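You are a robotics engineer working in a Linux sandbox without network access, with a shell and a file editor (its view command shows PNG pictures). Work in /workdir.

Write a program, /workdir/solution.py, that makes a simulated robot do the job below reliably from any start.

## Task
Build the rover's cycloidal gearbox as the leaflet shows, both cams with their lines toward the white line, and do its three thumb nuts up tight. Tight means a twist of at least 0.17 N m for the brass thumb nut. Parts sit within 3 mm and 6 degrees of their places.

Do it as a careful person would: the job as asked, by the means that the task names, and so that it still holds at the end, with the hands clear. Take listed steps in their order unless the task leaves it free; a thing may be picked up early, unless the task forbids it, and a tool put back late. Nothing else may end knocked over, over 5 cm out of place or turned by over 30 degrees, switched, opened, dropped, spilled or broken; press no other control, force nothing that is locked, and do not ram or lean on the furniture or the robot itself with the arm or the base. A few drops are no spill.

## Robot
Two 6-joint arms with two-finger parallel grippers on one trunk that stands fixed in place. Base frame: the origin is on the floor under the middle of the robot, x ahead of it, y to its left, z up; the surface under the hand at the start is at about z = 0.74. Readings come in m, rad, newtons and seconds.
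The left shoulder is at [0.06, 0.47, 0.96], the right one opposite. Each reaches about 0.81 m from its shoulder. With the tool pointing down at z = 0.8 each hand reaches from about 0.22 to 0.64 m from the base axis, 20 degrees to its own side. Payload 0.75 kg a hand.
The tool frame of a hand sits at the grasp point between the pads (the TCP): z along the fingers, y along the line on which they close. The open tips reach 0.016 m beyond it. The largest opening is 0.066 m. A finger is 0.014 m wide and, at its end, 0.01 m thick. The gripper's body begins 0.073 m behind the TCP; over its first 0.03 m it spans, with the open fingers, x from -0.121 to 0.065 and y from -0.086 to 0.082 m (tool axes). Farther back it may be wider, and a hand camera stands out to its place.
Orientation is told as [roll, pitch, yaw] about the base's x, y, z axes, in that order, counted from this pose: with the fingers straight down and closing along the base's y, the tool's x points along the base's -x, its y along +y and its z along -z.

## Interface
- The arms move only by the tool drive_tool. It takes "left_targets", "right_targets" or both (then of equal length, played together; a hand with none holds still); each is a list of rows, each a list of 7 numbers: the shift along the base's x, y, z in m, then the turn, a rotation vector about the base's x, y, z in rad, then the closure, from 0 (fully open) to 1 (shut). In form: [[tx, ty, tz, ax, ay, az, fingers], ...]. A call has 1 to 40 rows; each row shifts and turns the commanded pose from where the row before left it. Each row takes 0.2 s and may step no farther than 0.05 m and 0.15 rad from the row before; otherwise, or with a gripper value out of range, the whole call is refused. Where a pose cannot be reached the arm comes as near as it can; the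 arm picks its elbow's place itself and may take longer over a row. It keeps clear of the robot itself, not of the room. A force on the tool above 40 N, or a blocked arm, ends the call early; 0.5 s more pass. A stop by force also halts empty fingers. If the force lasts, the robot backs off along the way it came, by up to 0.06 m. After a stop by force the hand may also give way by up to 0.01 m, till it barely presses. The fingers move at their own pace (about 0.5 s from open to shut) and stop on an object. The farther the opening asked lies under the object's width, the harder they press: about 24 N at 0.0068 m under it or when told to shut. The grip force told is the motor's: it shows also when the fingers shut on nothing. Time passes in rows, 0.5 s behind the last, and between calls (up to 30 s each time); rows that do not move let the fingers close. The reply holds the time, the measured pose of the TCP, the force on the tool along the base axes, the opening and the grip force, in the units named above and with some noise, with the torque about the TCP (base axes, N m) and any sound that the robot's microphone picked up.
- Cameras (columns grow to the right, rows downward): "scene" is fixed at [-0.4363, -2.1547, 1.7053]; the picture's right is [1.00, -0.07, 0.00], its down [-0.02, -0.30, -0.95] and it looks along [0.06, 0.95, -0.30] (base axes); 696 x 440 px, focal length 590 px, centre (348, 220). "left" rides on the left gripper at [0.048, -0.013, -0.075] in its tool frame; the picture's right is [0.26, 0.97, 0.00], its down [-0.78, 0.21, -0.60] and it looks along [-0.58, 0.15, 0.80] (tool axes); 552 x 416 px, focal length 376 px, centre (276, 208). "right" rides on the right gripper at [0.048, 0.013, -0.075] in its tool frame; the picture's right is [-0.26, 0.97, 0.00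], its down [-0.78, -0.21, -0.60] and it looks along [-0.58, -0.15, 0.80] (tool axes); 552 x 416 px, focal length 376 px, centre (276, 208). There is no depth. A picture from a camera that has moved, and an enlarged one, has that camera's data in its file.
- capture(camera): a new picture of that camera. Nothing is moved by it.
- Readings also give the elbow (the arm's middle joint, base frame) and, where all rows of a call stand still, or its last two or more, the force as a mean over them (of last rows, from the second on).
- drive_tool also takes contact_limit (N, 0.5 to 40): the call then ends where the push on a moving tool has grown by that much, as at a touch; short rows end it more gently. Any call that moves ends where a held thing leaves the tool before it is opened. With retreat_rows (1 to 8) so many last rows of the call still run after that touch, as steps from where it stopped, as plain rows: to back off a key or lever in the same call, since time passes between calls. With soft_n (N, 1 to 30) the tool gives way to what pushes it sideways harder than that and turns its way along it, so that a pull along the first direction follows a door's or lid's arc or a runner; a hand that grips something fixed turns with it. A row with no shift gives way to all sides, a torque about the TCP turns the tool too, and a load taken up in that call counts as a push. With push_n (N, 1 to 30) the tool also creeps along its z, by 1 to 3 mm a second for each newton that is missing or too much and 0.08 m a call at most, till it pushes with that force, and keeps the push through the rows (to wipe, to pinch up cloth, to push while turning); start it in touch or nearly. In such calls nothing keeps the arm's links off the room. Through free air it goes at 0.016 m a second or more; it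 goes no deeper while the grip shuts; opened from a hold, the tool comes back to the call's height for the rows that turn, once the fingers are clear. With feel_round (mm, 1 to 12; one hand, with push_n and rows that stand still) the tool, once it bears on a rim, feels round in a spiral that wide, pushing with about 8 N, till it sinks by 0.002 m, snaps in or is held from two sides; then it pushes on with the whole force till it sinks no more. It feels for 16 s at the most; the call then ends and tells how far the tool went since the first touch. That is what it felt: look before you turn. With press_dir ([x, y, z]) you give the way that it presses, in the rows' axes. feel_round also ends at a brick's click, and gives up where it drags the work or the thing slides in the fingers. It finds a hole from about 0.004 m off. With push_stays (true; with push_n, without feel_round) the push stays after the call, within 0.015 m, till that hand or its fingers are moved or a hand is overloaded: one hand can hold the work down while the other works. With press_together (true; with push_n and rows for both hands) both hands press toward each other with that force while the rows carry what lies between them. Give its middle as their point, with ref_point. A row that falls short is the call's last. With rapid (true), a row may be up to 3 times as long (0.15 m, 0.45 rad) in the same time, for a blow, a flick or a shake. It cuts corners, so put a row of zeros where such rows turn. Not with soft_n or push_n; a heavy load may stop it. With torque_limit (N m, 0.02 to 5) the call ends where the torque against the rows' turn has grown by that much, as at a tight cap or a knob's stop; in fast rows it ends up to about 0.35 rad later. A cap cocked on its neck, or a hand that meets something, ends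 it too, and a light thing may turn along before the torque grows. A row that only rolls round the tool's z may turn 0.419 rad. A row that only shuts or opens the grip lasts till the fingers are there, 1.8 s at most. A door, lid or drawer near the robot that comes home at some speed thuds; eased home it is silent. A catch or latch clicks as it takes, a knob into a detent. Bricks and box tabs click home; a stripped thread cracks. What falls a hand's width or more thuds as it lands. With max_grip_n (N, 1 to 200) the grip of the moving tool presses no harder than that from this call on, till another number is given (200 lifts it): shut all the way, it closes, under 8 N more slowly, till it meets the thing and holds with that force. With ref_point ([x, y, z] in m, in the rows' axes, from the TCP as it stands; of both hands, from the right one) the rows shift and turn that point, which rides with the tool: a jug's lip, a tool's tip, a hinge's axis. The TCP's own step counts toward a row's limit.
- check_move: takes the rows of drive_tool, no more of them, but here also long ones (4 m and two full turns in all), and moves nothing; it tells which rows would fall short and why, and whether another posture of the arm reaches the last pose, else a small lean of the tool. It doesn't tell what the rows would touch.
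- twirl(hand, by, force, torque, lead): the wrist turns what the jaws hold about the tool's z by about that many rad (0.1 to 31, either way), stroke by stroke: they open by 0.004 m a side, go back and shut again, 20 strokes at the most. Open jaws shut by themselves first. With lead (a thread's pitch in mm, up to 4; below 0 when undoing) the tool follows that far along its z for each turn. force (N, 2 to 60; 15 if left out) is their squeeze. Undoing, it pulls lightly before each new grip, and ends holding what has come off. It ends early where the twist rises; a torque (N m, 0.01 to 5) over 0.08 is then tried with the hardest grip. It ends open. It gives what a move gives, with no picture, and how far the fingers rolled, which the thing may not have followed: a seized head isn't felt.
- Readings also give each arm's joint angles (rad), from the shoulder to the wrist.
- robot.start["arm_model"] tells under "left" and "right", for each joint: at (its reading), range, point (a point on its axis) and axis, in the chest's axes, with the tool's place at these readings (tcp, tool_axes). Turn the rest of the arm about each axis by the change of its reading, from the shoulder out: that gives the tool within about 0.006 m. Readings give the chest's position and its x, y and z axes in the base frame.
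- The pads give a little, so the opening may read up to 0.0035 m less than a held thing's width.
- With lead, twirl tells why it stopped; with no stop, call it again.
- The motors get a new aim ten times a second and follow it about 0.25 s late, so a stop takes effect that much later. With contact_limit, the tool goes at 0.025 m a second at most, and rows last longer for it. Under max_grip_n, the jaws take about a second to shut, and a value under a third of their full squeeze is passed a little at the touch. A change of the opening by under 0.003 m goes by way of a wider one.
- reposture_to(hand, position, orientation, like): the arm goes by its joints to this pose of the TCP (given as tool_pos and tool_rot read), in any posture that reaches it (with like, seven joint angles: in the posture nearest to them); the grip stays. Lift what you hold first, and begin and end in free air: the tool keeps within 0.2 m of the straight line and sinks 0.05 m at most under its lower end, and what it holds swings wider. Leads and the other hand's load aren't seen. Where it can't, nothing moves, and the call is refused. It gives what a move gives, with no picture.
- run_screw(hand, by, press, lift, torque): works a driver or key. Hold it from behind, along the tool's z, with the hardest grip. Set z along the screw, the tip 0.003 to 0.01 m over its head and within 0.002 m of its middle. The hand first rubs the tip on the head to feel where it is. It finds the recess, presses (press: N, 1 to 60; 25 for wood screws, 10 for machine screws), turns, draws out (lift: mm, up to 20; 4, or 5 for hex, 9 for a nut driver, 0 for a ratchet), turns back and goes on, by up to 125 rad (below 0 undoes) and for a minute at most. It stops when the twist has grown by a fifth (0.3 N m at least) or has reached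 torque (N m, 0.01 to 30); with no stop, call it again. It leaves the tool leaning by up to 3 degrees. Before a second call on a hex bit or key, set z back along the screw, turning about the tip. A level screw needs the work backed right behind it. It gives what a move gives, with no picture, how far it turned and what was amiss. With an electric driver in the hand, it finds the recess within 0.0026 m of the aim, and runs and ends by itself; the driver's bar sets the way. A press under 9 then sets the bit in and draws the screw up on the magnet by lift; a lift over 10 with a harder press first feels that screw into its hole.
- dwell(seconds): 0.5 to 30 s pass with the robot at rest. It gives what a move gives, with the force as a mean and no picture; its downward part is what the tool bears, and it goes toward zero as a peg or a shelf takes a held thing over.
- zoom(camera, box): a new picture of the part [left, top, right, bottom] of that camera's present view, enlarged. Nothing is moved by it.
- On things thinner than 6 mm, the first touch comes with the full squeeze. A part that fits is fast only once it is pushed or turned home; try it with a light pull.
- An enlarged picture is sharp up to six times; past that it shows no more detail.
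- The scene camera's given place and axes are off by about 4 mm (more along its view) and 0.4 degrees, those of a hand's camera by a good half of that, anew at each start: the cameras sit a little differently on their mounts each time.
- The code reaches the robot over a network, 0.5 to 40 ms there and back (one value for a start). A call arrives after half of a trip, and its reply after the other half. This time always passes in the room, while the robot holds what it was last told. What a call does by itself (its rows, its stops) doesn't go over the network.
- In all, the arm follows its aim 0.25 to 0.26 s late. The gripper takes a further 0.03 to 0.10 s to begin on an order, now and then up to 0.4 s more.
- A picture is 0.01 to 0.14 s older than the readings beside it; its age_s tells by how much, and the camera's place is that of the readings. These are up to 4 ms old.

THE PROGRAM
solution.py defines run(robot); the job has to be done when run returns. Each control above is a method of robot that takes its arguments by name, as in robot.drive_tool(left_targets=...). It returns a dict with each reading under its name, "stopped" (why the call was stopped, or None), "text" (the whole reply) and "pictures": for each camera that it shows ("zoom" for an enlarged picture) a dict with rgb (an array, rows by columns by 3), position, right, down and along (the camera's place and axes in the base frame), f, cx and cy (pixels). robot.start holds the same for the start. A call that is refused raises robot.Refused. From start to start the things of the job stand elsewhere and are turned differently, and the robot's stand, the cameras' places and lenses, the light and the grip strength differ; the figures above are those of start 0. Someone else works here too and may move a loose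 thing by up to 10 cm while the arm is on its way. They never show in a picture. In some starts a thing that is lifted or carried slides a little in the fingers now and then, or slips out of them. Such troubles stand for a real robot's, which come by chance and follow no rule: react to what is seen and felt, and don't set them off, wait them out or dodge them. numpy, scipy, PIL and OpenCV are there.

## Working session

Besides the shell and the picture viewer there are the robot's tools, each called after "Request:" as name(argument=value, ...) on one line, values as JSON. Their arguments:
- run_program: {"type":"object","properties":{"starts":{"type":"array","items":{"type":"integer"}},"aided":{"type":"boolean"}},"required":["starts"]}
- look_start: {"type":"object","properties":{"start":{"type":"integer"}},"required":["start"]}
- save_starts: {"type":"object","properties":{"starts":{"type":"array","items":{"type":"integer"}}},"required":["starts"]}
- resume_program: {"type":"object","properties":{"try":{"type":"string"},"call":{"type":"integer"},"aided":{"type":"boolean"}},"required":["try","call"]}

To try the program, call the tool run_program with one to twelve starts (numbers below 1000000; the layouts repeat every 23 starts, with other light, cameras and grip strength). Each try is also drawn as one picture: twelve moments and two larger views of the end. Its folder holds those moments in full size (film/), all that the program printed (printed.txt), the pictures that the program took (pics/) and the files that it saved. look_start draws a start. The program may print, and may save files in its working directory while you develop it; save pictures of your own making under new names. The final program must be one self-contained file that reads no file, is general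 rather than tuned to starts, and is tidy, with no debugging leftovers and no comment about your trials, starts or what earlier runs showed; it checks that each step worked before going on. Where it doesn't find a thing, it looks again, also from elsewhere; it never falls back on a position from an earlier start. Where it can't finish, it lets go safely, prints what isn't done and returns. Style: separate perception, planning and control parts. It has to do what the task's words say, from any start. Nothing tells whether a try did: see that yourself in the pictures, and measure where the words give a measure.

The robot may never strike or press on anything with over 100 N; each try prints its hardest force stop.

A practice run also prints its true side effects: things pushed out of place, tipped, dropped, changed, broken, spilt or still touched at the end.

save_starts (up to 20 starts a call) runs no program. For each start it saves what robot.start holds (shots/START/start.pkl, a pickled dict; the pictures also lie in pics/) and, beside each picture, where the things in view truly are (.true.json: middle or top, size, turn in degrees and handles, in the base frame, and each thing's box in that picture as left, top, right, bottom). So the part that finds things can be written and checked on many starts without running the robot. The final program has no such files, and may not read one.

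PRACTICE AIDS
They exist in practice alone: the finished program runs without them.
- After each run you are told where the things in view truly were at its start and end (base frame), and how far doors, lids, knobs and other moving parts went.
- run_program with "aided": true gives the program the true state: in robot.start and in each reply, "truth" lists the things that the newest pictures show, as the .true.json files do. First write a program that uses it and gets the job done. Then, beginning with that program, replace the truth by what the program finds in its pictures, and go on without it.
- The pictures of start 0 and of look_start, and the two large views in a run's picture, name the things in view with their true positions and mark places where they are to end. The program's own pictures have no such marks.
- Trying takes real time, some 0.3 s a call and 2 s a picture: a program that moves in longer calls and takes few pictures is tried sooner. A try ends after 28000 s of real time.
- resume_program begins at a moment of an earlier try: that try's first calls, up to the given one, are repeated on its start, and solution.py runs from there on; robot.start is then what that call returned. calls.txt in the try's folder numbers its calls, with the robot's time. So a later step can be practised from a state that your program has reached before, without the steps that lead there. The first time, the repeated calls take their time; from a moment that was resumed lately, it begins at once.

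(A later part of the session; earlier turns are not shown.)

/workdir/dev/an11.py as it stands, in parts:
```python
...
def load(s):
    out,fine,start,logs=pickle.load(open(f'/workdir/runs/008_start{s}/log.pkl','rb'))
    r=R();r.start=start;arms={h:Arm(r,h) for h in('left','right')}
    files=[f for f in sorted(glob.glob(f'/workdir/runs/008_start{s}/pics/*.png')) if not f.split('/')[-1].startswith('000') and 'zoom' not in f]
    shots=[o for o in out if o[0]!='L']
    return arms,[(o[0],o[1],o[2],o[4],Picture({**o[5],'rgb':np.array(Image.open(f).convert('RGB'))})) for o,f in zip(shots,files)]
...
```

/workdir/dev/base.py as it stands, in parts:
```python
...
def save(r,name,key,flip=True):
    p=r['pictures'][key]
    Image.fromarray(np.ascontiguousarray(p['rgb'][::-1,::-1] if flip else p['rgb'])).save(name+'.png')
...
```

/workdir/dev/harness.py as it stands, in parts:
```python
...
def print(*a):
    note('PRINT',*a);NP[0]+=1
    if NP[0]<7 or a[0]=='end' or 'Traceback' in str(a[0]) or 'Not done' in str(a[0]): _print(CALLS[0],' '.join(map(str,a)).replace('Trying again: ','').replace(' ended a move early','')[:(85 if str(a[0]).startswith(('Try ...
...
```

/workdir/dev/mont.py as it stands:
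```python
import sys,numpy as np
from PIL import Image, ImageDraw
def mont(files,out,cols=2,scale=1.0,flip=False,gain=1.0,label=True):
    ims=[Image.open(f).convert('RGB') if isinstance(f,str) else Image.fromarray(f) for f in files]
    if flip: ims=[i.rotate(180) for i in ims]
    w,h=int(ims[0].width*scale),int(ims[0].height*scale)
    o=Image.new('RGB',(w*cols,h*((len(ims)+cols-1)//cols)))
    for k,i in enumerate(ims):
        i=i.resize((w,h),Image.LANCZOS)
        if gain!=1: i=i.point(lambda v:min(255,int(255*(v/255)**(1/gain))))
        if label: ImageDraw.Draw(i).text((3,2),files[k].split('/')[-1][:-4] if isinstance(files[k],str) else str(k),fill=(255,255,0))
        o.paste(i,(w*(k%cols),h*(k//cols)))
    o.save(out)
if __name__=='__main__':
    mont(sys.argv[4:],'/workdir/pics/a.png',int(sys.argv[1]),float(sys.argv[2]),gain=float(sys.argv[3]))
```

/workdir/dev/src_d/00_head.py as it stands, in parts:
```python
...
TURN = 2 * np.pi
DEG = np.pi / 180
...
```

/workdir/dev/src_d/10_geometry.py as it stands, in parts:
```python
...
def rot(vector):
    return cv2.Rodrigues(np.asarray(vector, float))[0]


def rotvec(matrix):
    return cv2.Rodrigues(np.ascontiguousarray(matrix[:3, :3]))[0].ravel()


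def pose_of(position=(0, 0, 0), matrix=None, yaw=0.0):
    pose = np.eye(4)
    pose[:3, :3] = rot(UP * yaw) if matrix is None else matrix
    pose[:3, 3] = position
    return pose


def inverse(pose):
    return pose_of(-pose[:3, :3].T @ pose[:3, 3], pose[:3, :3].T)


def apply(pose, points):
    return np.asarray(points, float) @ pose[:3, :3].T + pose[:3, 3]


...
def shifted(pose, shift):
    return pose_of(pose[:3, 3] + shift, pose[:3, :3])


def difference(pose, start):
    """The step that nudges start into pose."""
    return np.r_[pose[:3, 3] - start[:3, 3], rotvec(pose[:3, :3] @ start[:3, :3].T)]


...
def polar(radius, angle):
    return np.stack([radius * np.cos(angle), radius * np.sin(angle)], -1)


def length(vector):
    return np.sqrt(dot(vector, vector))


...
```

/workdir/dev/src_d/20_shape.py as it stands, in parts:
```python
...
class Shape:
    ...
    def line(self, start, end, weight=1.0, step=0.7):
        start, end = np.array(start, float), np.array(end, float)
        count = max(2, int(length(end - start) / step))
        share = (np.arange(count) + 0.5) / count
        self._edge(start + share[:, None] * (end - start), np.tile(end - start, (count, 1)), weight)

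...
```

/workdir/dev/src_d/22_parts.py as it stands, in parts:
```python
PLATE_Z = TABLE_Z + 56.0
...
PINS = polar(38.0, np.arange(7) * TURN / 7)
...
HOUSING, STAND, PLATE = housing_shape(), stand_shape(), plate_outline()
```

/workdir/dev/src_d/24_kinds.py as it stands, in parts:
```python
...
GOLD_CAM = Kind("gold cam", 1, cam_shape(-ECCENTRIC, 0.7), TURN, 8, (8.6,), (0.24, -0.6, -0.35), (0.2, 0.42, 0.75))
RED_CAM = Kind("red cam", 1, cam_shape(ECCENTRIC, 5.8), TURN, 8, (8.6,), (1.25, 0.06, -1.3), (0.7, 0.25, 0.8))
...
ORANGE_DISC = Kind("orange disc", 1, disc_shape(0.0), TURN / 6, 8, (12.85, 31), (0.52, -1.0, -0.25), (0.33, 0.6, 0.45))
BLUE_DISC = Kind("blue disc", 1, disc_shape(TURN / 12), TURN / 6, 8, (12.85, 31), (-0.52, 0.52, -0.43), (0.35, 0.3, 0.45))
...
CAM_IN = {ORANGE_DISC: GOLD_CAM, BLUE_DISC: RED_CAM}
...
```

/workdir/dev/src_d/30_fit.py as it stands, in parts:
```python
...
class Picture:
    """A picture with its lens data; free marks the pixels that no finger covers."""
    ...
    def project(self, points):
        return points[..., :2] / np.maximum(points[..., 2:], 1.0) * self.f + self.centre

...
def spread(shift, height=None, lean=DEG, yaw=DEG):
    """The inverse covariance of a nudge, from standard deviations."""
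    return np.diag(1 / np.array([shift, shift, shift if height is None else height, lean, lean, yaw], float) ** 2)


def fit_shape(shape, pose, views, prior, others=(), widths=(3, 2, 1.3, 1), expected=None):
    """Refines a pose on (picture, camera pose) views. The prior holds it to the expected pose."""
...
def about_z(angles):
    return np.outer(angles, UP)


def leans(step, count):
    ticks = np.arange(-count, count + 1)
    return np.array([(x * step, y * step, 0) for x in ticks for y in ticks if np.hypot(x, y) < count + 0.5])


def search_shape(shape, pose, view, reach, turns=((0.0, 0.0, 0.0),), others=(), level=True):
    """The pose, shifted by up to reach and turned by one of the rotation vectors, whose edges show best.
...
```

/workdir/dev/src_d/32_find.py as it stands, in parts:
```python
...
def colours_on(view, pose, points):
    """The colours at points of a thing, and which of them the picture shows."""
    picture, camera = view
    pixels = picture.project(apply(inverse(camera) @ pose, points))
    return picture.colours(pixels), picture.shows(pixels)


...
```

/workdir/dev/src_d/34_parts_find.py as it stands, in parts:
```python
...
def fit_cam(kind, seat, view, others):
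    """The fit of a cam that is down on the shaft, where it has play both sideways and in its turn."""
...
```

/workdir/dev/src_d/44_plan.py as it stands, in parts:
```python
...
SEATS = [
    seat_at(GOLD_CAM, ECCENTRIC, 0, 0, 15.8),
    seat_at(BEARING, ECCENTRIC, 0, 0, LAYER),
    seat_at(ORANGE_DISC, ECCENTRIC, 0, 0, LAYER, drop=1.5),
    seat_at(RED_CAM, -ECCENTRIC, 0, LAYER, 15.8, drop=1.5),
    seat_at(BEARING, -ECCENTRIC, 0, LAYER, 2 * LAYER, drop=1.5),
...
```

View /workdir/runs/053_start14/film.png

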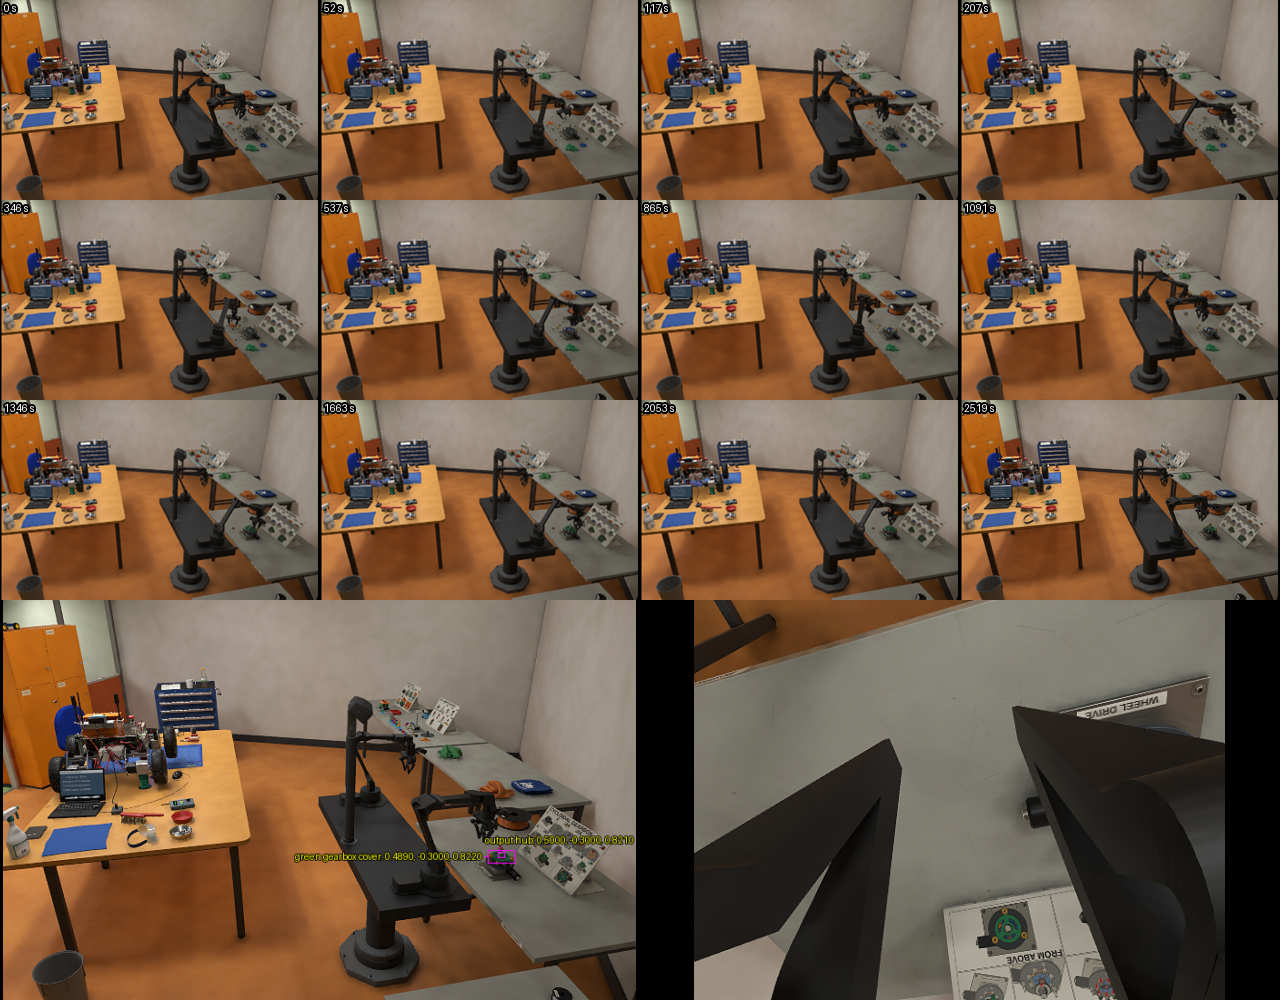

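```bash
cd /workdir && cat > dev/lastpics.py <<'EOF'
import sys,glob
import numpy as np
from PIL import Image,ImageDraw
run=sys.argv[1];back=int(sys.argv[2]) if len(sys.argv)>2 else 1
ims=[]
for d in sorted(glob.glob(f'/workdir/runs/{run}_start*'),key=lambda d:int(d.split('start')[1])):
    fs=sorted(glob.glob(d+'/pics/*.png'),key=lambda f:int(f.split('/')[-1].split('_')[0]))
    im=Image.open(fs[-back]).convert('RGB');im=Image.fromarray((255*(np.array(im)/255)**0.7).astype(np.uint8)).resize((460,347));ImageDraw.Draw(im).text((5,5),d.split('_')[-1],fill=(255,255,0));ims.append(np.array(im))
while len(ims)%4: ims.append(ims[0]*0)
Image.fromarray(np.vstack([np.hstack(ims[i:i+4]) for i in range(0,len(ims),4)])).save('/workdir/pics/a.png')
EOF
python dev/lastpics.py 053; ls runs/053_start14/pics | tail -4; cat runs/053_start14/pics/$(ls runs/053_start14/pics | grep json | tail -1) | head -c 700
```

```text
960_right.json
960_right.png
986_right.json
986_right.png
{"position": [0.5741, -0.2615, 0.9281], "right": [-0.2956, -0.9553, 0.0017], "down": [-0.7721, 0.24, 0.5884], "along": [-0.5626, 0.1727, -0.8085], "f": 375.9, "cx": 276.0, "cy": 208.0, "age_s": 0.037}
```

View /workdir/pics/a.png

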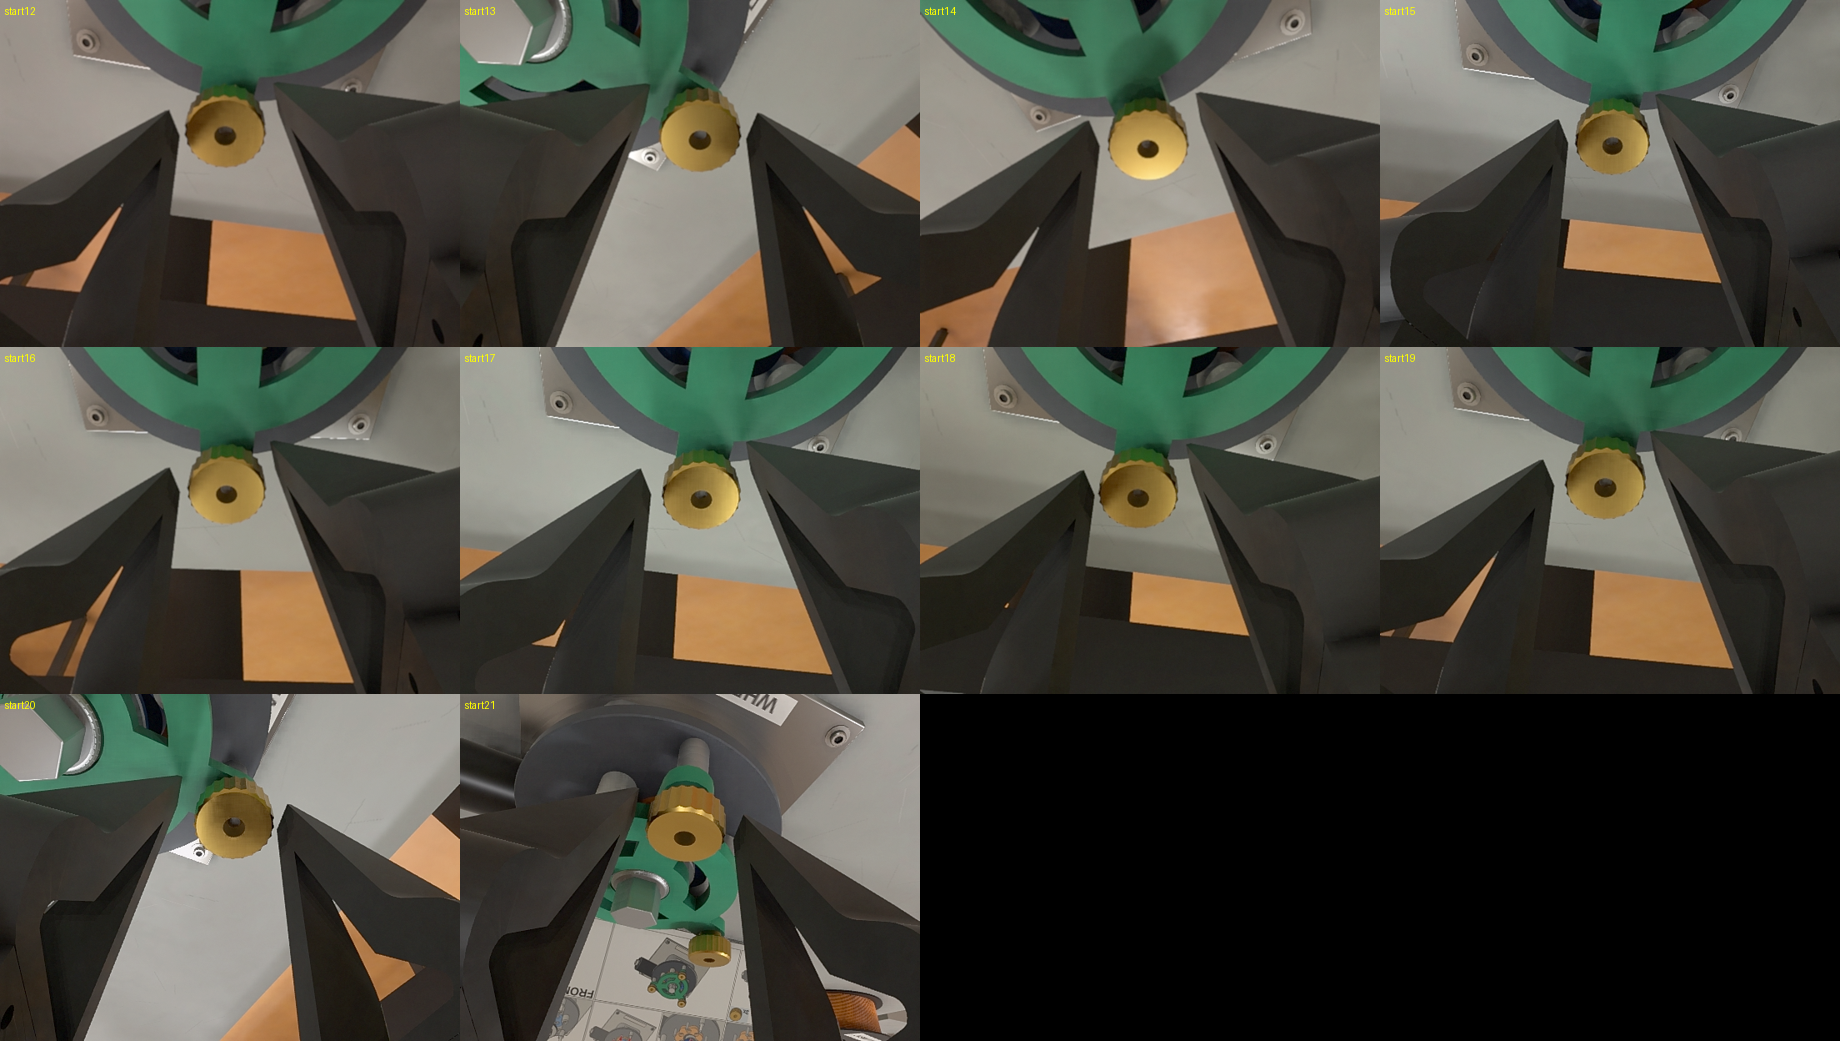

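```bash
cd /workdir/dev && cat lib.py | head -30; sed -n 60,188p ../src/30_fit.py | grep -n "^def \|^class " ; grep -n "def search_shape" -A12 ../src/30_fit.py; grep -n "SEATS" -B1 -A14 ../src/42_room.py ../src/44_plan.py | head -60
```

```text
import glob,pickle,sys,os
from PIL import Image
sys.path.insert(0,'/workdir/dev')
from mont import mont
for _f in sorted(glob.glob('/workdir/src/*.py')): exec(compile(open(_f).read(),_f,'exec'))
np.set_printoptions(precision=2,suppress=True,linewidth=170)
3:class Trace:
60:def spread(shift, height=None, lean=DEG, yaw=DEG):
65:def fit_shape(shape, pose, views, prior, others=(), widths=(3, 2, 1.3, 1), expected=None):
91:def about_z(angles):
95:def leans(step, count):
100:def search_shape(shape, pose, view, reach, turns=((0.0, 0.0, 0.0),), others=(), level=True):
159:def search_shape(shape, pose, view, reach, turns=((0.0, 0.0, 0.0),), others=(), level=True):
160-    """The pose, shifted by up to reach and turned by one of the rotation vectors, whose edges show best.
161-
162-    It shifts level with the table, or else across the line of sight."""
163-    picture, camera = view
164-    scale = picture.f / length(pose[:3, 3] - camera[:3, 3])
165-    step = max(1, int(reach * scale / 24))
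166-    maps = picture.edge_maps(0.6 + 0.6 * step)
167-    ticks = np.arange(-int(reach * scale / step), int(reach * scale / step) + 1) * step
168-    shifts = np.array([s for s in itertools.product(ticks, ticks) if np.hypot(*s) <= ticks[-1] + 0.5])
169-    best = (-1.0, pose, np.zeros(2))
170-    for turn in np.asarray(turns, float):
171-        turned = pose @ pose_of(matrix=rot(turn))
../src/44_plan.py-14-
../src/44_plan.py:15:SEATS = [
../src/44_plan.py-16-    seat_at(GOLD_CAM, ECCENTRIC, 0, 0, 15.8),
../src/44_plan.py-17-    seat_at(BEARING, ECCENTRIC, 0, 0, LAYER),
../src/44_plan.py-18-    seat_at(ORANGE_DISC, ECCENTRIC, 0, 0, LAYER, drop=1.5),
../src/44_plan.py-19-    seat_at(RED_CAM, -ECCENTRIC, 0, LAYER, 15.8, drop=1.5),
../src/44_plan.py-20-    seat_at(BEARING, -ECCENTRIC, 0, LAYER, 2 * LAYER, drop=1.5),
../src/44_plan.py-21-    seat_at(BLUE_DISC, -ECCENTRIC, 0, LAYER, 2 * LAYER, drop=1.5),
../src/44_plan.py-22-    *[seat_at(ROLLER, *PINS[k], 0, 21.0, drop=4.5) for k in (0, 3, 5, 2, 4, 1, 6)],
../src/44_plan.py-23-    seat_at(HUB, 0, 0, 1.1, 2 * LAYER, drop=3.0),
../src/44_plan.py-24-    seat_at(COVER, 0, 0, SHOULDER_Z, STUD_TOP, 30 * DEG),
../src/44_plan.py-25-    *[seat_at(NUT, *stud, SHOULDER_Z + LAYER, STUD_TOP - 1, thread=7.0) for stud in STUDS],
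../src/44_plan.py-26-]
../src/44_plan.py-27-
../src/44_plan.py-28-
../src/44_plan.py-29-@dataclass(eq=False)
--
../src/44_plan.py-255-            return False
../src/44_plan.py:256:        turn = max(number for number, seat in enumerate(SEATS) if seat.kind is part.kind.upright)
../src/44_plan.py:257:        now, later = (Planner(self.arms, self.bench.built(part, seats)) for seats in (filter(self.bench.part_at, SEATS), SEATS[:turn]))
../src/44_plan.py-258-        if min(later.costs(arm, part, part.pose).min() for arm in self.arms) < 8:
../src/44_plan.py-259-            return False
../src/44_plan.py-260-        return later.any_grip(part).cost > now.any_grip(part).cost + 2
../src/44_plan.py-261-
../src/44_plan.py-262-    def rescue(self, part):
../src/44_plan.py-263-        """A move that gets hold of a part at all, or else of a neighbour that may be in the way; or None."""
../src/44_plan.py-264-        moves = (self.any_grip(each) for each in [part, *self.bench.neighbours(part)])
../src/44_plan.py-265-        return next((move for move in moves if np.isfinite(move.cost)), None)
../src/44_plan.py-266-
../src/44_plan.py-267-    def any_grip(self, part):
../src/44_plan.py-268-        """The best move of a part to a free place, from a much finer choice of grips."""
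../src/44_plan.py-269-        grips = grips_of(part.kind, np.arange(-39, 61, 3) * DEG, 4, (0, 1.5, 3, 4.5), (False, True))
../src/44_plan.py-270-        costs = np.array([self.costs(arm, part, part.pose, grips=grips) for arm in self.arms])
../src/44_plan.py-271-        arm, grip = np.unravel_index(costs.argmin(), costs.shape)
```

```bash
cd /workdir/dev && cat > ver.py <<'EOF'
"""ver.py RUN START x y: the cams' lines and the rollers, from a plain try's own pictures"""
from lib import *
import json
run,start=sys.argv[1:3];H=pose_of((float(sys.argv[3]),float(sys.argv[4]),PLATE_Z),yaw=-90*DEG)
d=f'/workdir/runs/{run}_start{start}'
fs=sorted(glob.glob(d+'/pics/*.png'),key=lambda f:int(f.split('/')[-1].split('_')[0]))[3:]
def rect(p,cam,z,half,n):
    x,y=np.meshgrid(np.linspace(-half,half,n),np.linspace(half,-half,n))
    px=p.project(apply(inverse(cam)@H,np.dstack([x,y,np.full_like(x,z)]))).astype(np.float32)
    return cv2.remap(p.rgb,px[...,0],px[...,1],cv2.INTER_CUBIC)
corr={'left':[np.eye(4)],'right':[np.eye(4)]};res={GOLD_CAM:[],RED_CAM:[]};tops=[]
for f in fs[40:]:
    j=json.load(open(f[:-3]+'json'));side=f.split('_')[-1][:-4]
    cam=pose_of(np.array(j['position'])*1000,rot(rotvec(np.c_[j['right'],j['down'],j['along']])))
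    c=apply(inverse(cam),H[:3,3])
    if length(c)>230 or abs(c[0]/c[2])>0.8 or abs(c[1]/c[2])>0.65: continue
    p=Picture({**j,'rgb':np.array(Image.open(f).convert('RGB'))})
    green=((p.smooth[...,1]>1.35*p.smooth[...,0])&(p.smooth[...,1]>1.15*p.smooth[...,2])).mean()
    if green>0.07 and res[RED_CAM]: break
    p.free=ndimage.binary_erosion(~ndimage.binary_opening(p.smooth.max(2)<0.33*np.percentile(p.smooth.max(2),90),iterations=14),iterations=1)
    best=None
    for k,C in enumerate(corr[side][::-1][:1]*2):
        v=(p,cam@C);s=search_shape(HOUSING,H,v,(14,35)[k],leans(2*DEG,k+1),level=False)[0]
        s=search_shape(HOUSING,s,v,4,about_z(np.arange(-4,5)*1.5*DEG),level=False)[0]
        fit=fit_shape(HOUSING,s,[v],spread(15,15,3*DEG,3*DEG),widths=(6,4,3,2,1.3,1))
        if best is None or fit.score>best[0].score: best=(fit,v[1])
        if fit.score>0.5: break
    fit,camc=best
    if fit.score<0.42: continue
    true=H@inverse(fit.pose)@camc;corr[side].append(inverse(cam)@true);n=f.split('/')[-1].split('_')[0]
    tops.append((n,fit.score,p,true))
    for kind in res:
        seat=H@next(s.pose for s in SEATS if s.kind is kind);cf=fit_cam(kind,seat,(p,true),[])
        col=np.median(colours_on((p,true),seat,kind.face_points)[0],0)
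        ok=(col[0]>1.8*col[1] and col[0]>40) if kind is RED_CAM else (col[1]>1.3*col[2] and 1.7*col[1]>col[0]>col[1])
        if cf.score>0.62 and cf.count>60 and ok: res[kind].append((n,cf.score,difference(cf.pose,seat)[5]/DEG,rect(p,true,seat[2,3]-PLATE_Z+8,20,220)))
out=[]
for kind in res:
    print(start,kind.name,' '.join('%s:%.1f'%(r[0],r[2]) for r in res[kind][-7:]))
    im=np.zeros((220,220,3),np.uint8)
    if res[kind]:
        im=(255*(max(res[kind][-3:],key=lambda r:r[1])[3]/255)**0.6).astype(np.uint8)
        for a,b in((0,25),(195,219)): cv2.line(im,(a,110),(b,110),(0,255,255),1)
    cv2.putText(im,start,(3,14),0,0.5,(255,255,0));out.append(im)
def whites(t):
    P=np.array([[(*(np.array(q)+polar(5.5,a)),22) for a in np.arange(12)*TURN/12] for q in PINS]);c,s=colours_on((t[2],t[3]),H,P)
    return (np.median(c.min(2)*s,1)>0.75*np.percentile(t[2].smooth.min(2),80)).sum()+t[1]*0.1
t=max(tops,key=whites);out.append((255*(rect(t[2],t[3],20,58,220)/255)**0.7).astype(np.uint8))
Image.fromarray(np.vstack(out)).save(f'/workdir/pics/ver_{start}.png')
EOF
time (printf '%s\n' "12 450 -50" "13 450 100" "14 500 -300" "15 400 -100" "16 500 -50" "17 450 -50" "18 400 -50" "19 450 -50" "20 450 50" "21 500 0" | OMP_NUM_THREADS=1 timeout 570 xargs -P2 -L1 python ver.py 053 2>&1 | tail -40)
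```

```text
12 gold cam 171:-0.4 187:-6.2 192:-10.2 245:0.0
12 red cam 332:-2.9 354:0.6 358:-1.5 395:-7.0 441:1.9 445:1.8 450:-5.1
13 gold cam 165:-0.4 178:-0.6 184:-0.0 211:-0.0 217:1.8 219:0.7 222:0.9
13 red cam 325:4.1 327:-0.0 330:-0.1 392:-0.6 469:2.1 473:1.2 479:1.7
15 gold cam 145:0.3 163:-1.8 165:-1.3 169:-1.8 187:-0.9 188:-0.8 191:-0.8
15 red cam 342:1.5 347:-1.6 399:0.1 402:0.9 405:0.6 410:1.6 447:0.3
14 gold cam 146:0.8 163:-1.0 167:-2.6 194:-0.5 217:-0.3 218:-0.7 221:-0.7
14 red cam 337:0.1 340:1.2 344:1.1 356:2.7 360:0.6 364:-1.4 367:2.4
17 gold cam 216:-9.1 219:-8.1 221:-4.6 223:-3.6 225:0.6 228:0.9 240:0.2
17 red cam 342:1.1 451:-0.3 453:0.1 458:0.3 470:0.5 472:-2.5 478:-2.1
16 gold cam 182:-7.9 186:-6.7
16 red cam 304:3.9 305:3.9 307:-0.6 310:-1.8
18 gold cam 168:-2.4 217:-2.9 218:-3.0 220:-0.5 223:-0.4 235:9.4 240:-0.5
18 red cam 249:1.3 285:6.2 286:5.8 288:0.9 291:1.1 305:-6.1 310:1.5
19 gold cam 150:1.5 168:-0.4 172:-0.3 223:1.8 224:2.2 226:-0.2 229:0.1
19 red cam 372:5.2 376:7.9 425:7.4 427:7.3 432:7.9 443:12.6 450:13.5
20 gold cam 213:-5.5 217:-6.0 219:-3.8 221:1.0 224:0.5 236:-0.2 239:0.1
20 red cam 371:1.0 386:-0.7 389:6.5 393:-1.0 438:-3.1 440:16.7 447:0.2
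21 gold cam 219:-5.7 221:-8.6 223:-9.2 225:-9.5 228:-10.0 233:-7.6 236:-17.6
21 red cam 338:2.0 412:0.5 417:2.1 490:0.7 493:0.5 497:0.6
real	6m20.769s
user	9m51.064s
sys	1m54.968s
```

```bash
cd /workdir && python -c "
from PIL import Image;import numpy as np
Image.fromarray(np.hstack([np.array(Image.open(f'pics/ver_{s}.png')) for s in range(12,22)])).save('pics/a.png')"
```

```text
(no output)
```

View /workdir/pics/a.png

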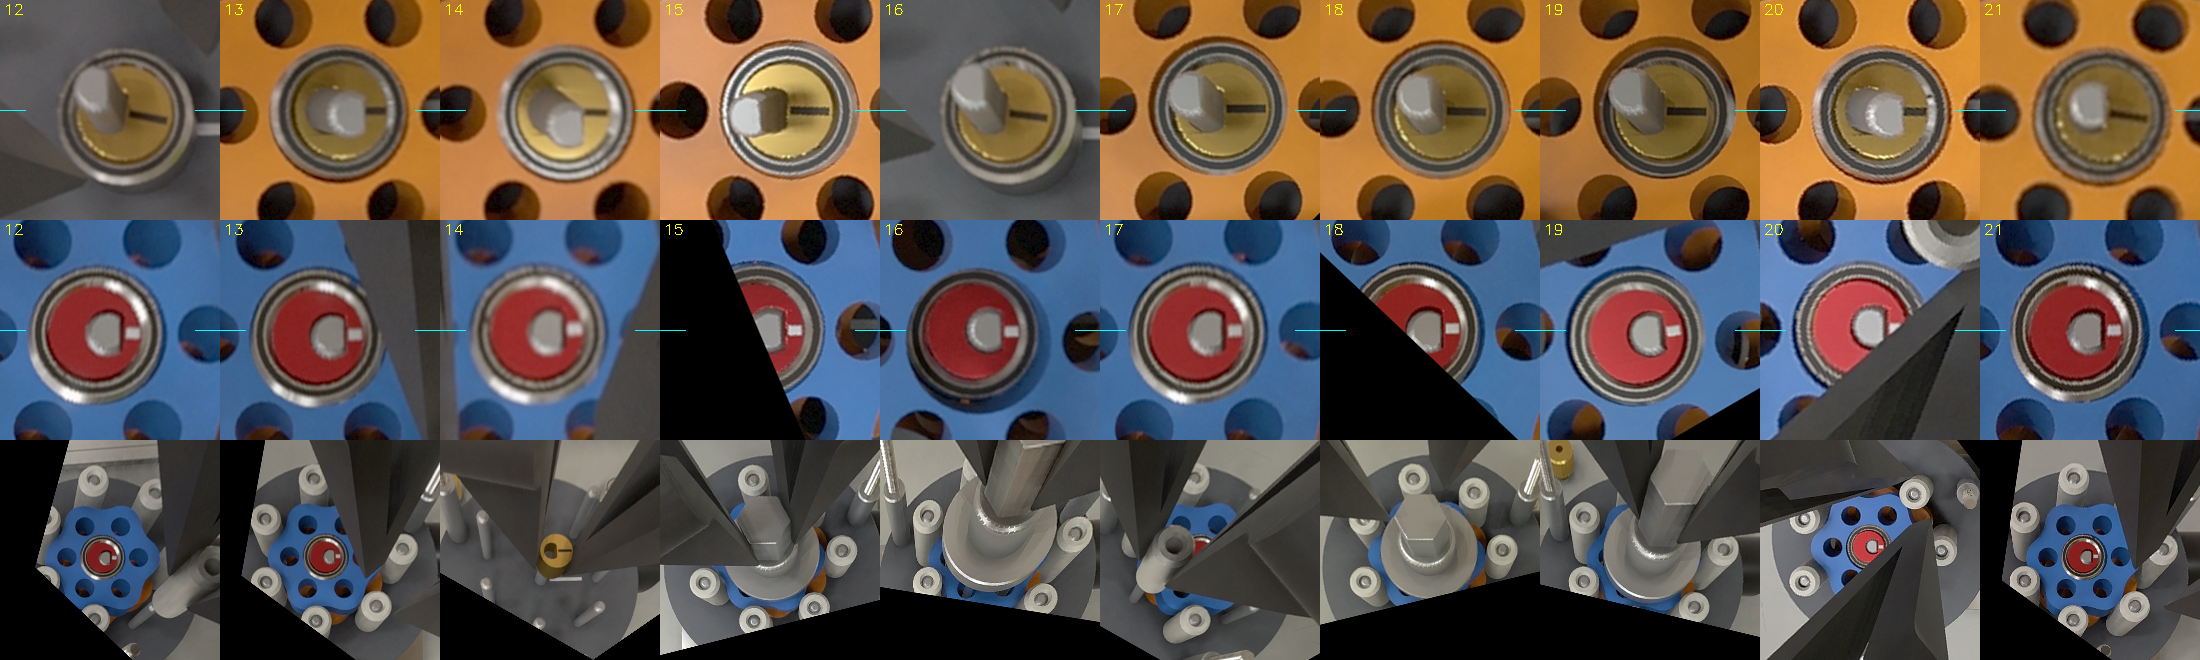

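```bash
cd /workdir && cat > dev/seq.py <<'EOF'
import sys,glob
import numpy as np
from PIL import Image,ImageDraw
rows=[]
for a in sys.argv[1:]:
    run,lo,hi=a.split(':');d=f'/workdir/runs/{run}'
    fs=[f for f in sorted(glob.glob(d+'/pics/*.png'),key=lambda f:int(f.split('/')[-1].split('_')[0])) if int(lo)<=int(f.split('/')[-1].split('_')[0])<=int(hi)]
    for f in fs:
        im=Image.open(f).convert('RGB');im=Image.fromarray((255*(np.array(im)/255)**0.7).astype(np.uint8)).resize((276,208));ImageDraw.Draw(im).text((5,5),run[-2:]+':'+f.split('/')[-1][:-4],fill=(255,255,0));rows.append(np.array(im))
while len(rows)%7: rows.append(rows[0]*0)
Image.fromarray(np.vstack([np.hstack(rows[i:i+7]) for i in range(0,len(rows),7)])).save('/workdir/pics/a.png')
EOF
python dev/seq.py 053_start21:215:275 053_start16:200:240
```

```text
(no output)
```

View /workdir/pics/a.png

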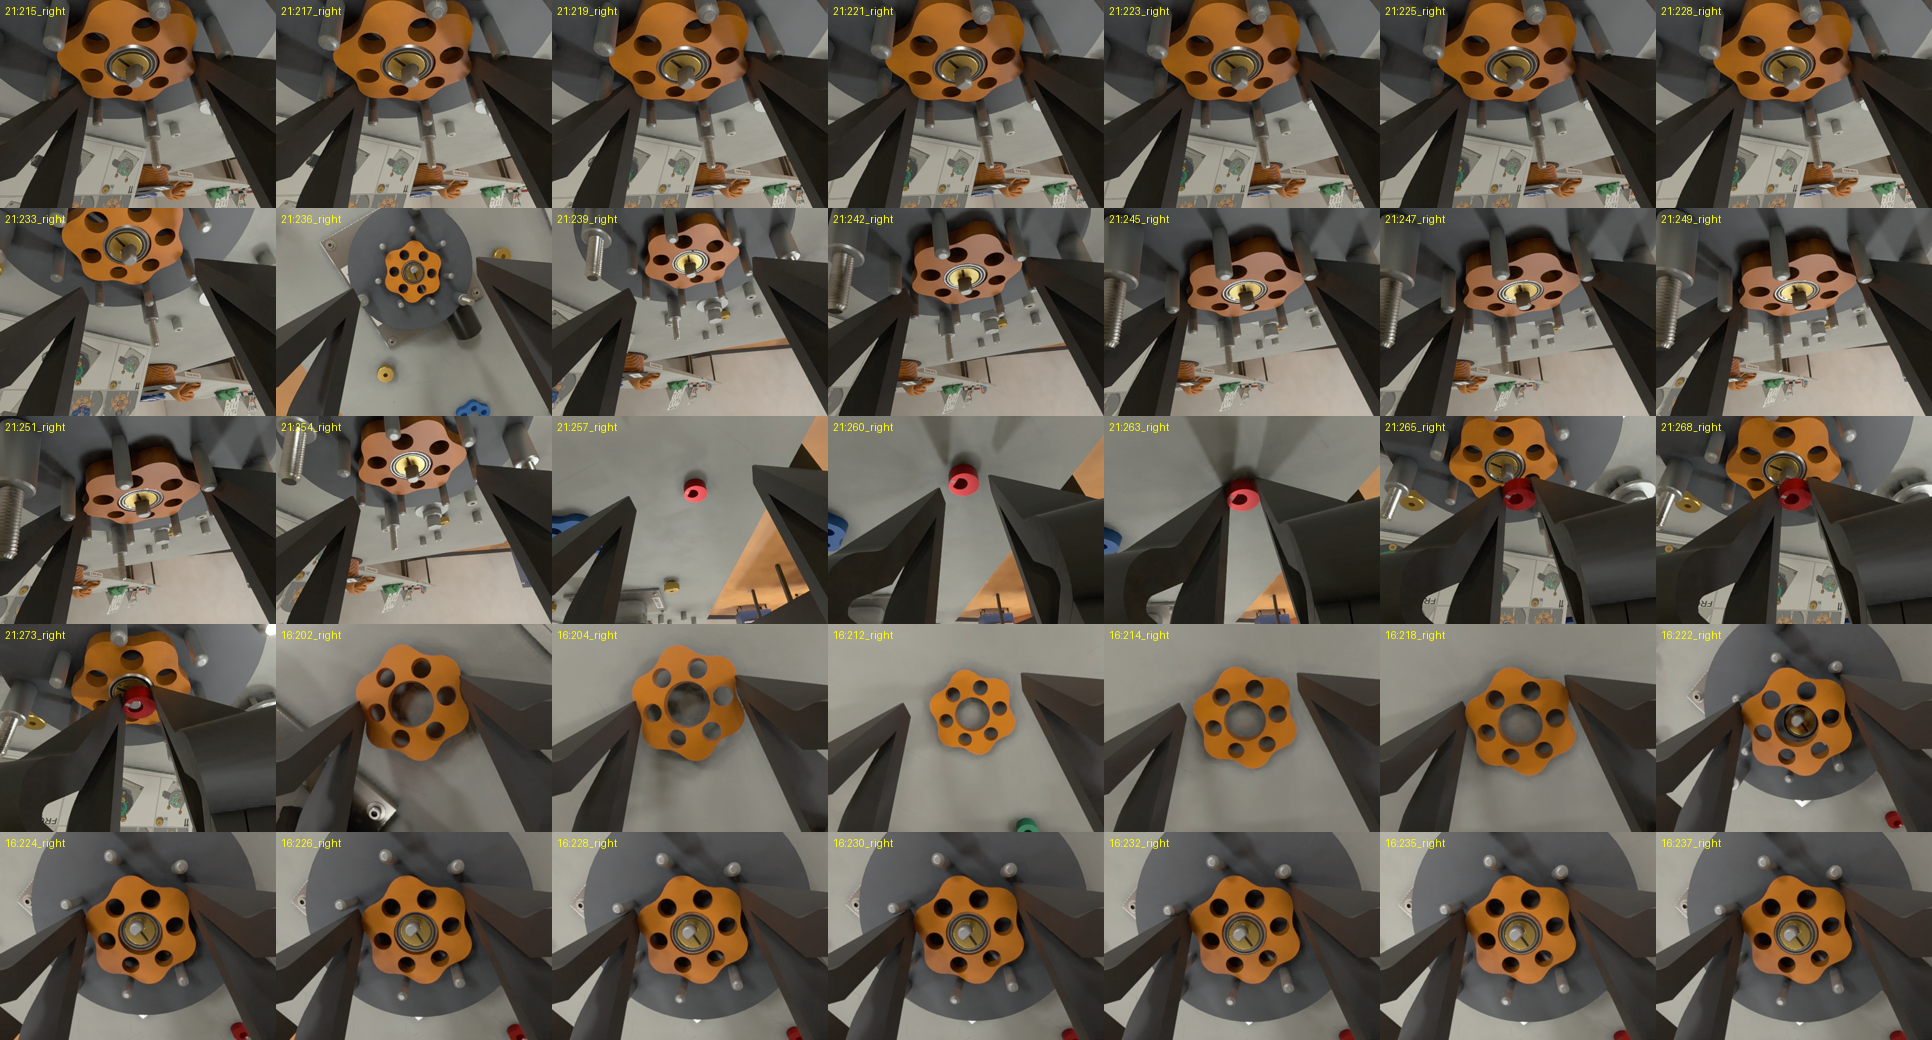

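```bash
cd /workdir/dev && cat > ver2.py <<'EOF'
"""ver2.py RUN START x y: the cams' lines in the last pictures that show them; the discs anchor the housing's fit"""
from lib import *
import json
run,start=sys.argv[1:3];H=pose_of((float(sys.argv[3]),float(sys.argv[4]),PLATE_Z),yaw=-90*DEG)
d=f'/workdir/runs/{run}_start{start}'
fs=sorted(glob.glob(d+'/pics/*.png'),key=lambda f:int(f.split('/')[-1].split('_')[0]))[3:]
S={k:next(s.pose for s in SEATS if s.kind is k) for k in (GOLD_CAM,RED_CAM,ORANGE_DISC,BLUE_DISC)}
def rect(p,cam,z,half,n):
    x,y=np.meshgrid(np.linspace(-half,half,n),np.linspace(half,-half,n))
    px=p.project(apply(inverse(cam)@H,np.dstack([x,y,np.full_like(x,z)]))).astype(np.float32)
    return cv2.remap(p.rgb,px[...,0],px[...,1],cv2.INTER_CUBIC)
cand={ORANGE_DISC:[],BLUE_DISC:[]}
for f in fs[40:]:
    j=json.load(open(f[:-3]+'json'))
    cam=pose_of(np.array(j['position'])*1000,rot(rotvec(np.c_[j['right'],j['down'],j['along']])));c=apply(inverse(cam),H[:3,3])
    if length(c)>230 or abs(c[0]/c[2])>0.7 or abs(c[1]/c[2])>0.6: continue
    p=Picture({**j,'rgb':np.array(Image.open(f).convert('RGB'))});r=rect(p,cam,12,40,60).astype(float)+8
    blue=(r[...,2]>1.5*r[...,0]).mean();orange=((r[...,0]>2.3*r[...,2])&(r[...,1]>1.25*r[...,2])).mean();green=((r[...,1]>1.4*r[...,0])&(r[...,1]>1.15*r[...,2])).mean()
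    if green>0.1 and cand[BLUE_DISC]: break
    if blue>0.1: cand[BLUE_DISC].append((f,j,cam))
    elif orange>0.1 and not cand[BLUE_DISC]: cand[ORANGE_DISC].append((f,j,cam))
out=[]
for disc,kind in CAM_IN.items():
    res=[]
    for f,j,cam in cand[disc][::-1]:
        p=Picture({**j,'rgb':np.array(Image.open(f).convert('RGB'))});v=(p,cam);D=H@S[disc]
        s=max((search_shape(disc.shape,shifted(D,(cam[:3,3]-D[:3,3])*k),v,26,about_z(np.arange(-3,4)*2.5*DEG),level=False) for k in(-0.1,0,0.1)),key=lambda e:e[1])[0]
        df=fit_shape(disc.shape,s,[v],spread(15,15,4*DEG,4*DEG),widths=(5,4,3,2,1.3,1))
        if df.score<0.6: continue
        cam=D@inverse(df.pose)@cam;v=(p,cam)
        hf=fit_shape(HOUSING,H,[v],spread(1,1,1*DEG,2*DEG),[(disc.shape,D)],widths=(5,4,3,2,1.3,1));hy=difference(hf.pose,H)[5]
        seat=H@S[kind];cf=fit_cam(kind,seat,v,[(disc.shape,D)])
        col=np.median(colours_on(v,seat,kind.face_points)[0],0)
        ok=(col[0]>1.6*col[1] and col[0]>35) if kind is RED_CAM else (col[1]>1.2*col[2] and 1.7*col[1]>col[0]>0.95*col[1])
        if cf.score>0.68 and cf.count>60 and ok and hf.score>0.3 and abs(hy)<4*DEG:
            res.append((f.split('/')[-1].split('_')[0],cf.score,(difference(cf.pose,seat)[5]-hy)/DEG,rect(p,H@pose_of(yaw=-hy)@inverse(H)@cam,seat[2,3]-PLATE_Z+8,14,200)))
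        if len(res)==3: break
    print(start,kind.name,' '.join('%s:%.1f'%(r[0],r[2]) for r in res[::-1]),flush=True)
    im=np.zeros((200,200,3),np.uint8)
    if res:
        im=(255*(res[0][3]/255)**0.6).astype(np.uint8)
        for a,b in((0,15),(175,199)): cv2.line(im,(a,100),(b,100),(0,255,255),1)
    cv2.putText(im,start,(3,14),0,0.5,(255,255,0));out.append(im)
Image.fromarray(np.vstack(out)).save(f'/workdir/pics/ver_{start}.png')
EOF
time (printf '%s\n' "12 450 -50" "13 450 100" "14 500 -300" "15 400 -100" "16 500 -50" "17 450 -50" "18 400 -50" "19 450 -50" "20 450 50" "21 500 0" | OMP_NUM_THREADS=1 timeout 570 xargs -P2 -L1 python ver2.py 053 2>&1 | sort | tail -40); cd ..;  python -c "
from PIL import Image;import numpy as np
Image.fromarray(np.hstack([np.array(Image.open(f'pics/ver_{s}.png')) for s in range(12,22)])).save('pics/a.png')"
```

```text
12 gold cam 232:-0.9 245:-0.1
12 red cam 441:-2.5 445:1.0 450:-2.9
13 gold cam 219:0.1 222:1.1
13 red cam 469:2.3 473:1.3 479:1.2
14 gold cam 221:-0.8
14 red cam 379:5.0 387:-2.9 557:6.5
15 gold cam 188:-1.0 191:-0.8 227:-0.4
15 red cam 291:1.7 342:1.4 347:-2.0
16 gold cam 235:-4.7 237:-3.9 241:2.6
16 red cam 465:-1.4 467:-1.6 471:-1.7
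17 gold cam 219:-7.9 228:0.9 240:-0.2
17 red cam 470:0.1 472:0.6 478:0.5
18 gold cam 223:-0.4 235:-0.3
18 red cam 422:0.8 424:1.0 428:1.4
19 gold cam 223:1.3 224:1.4 226:-0.6
19 red cam 443:9.3 445:9.1 450:10.6
20 gold cam 224:0.6 236:-0.3 239:0.0
20 red cam 363:0.8 367:0.3 371:0.1
21 gold cam 254:2.6 265:1.5 268:1.4
21 red cam 490:1.6 493:0.7 497:-0.0
real	1m53.168s
user	3m9.633s
sys	0m26.549s
```

View /workdir/pics/a.png

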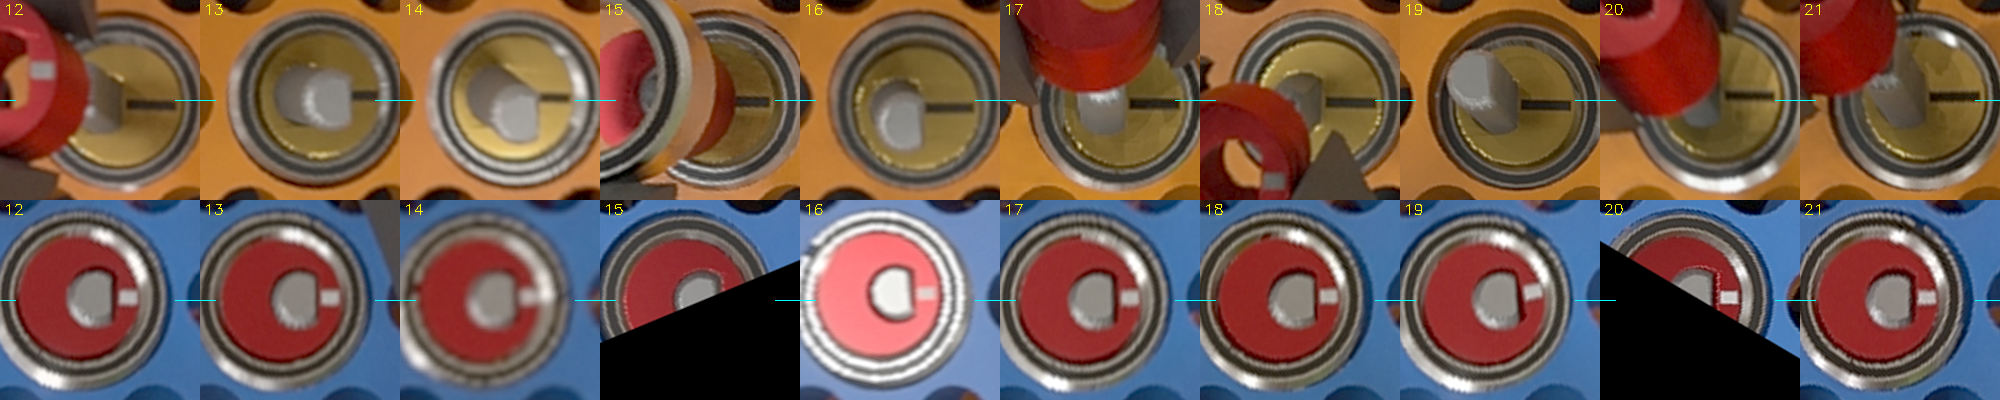

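```bash
cd /workdir; sed -e 's/if len(res)==3: break/pass/' dev/ver2.py > dev/ver3.py && cd dev && (OMP_NUM_THREADS=1 python ver3.py 053 19 450 -50 & OMP_NUM_THREADS=1 python ver3.py 053 14 500 -300; wait); cd ..; python dev/seq.py 053_start19:280:385
```

```text
19 gold cam 223:1.3 224:1.4 226:-0.6
14 gold cam 221:-0.8
19 red cam 299:2.1 358:6.6 372:3.3 425:9.1 427:9.8 432:10.0 443:9.3 445:9.1 450:10.6
14 red cam 291:4.6 312:2.9 367:5.6 379:5.0 387:-2.9 557:6.5
```

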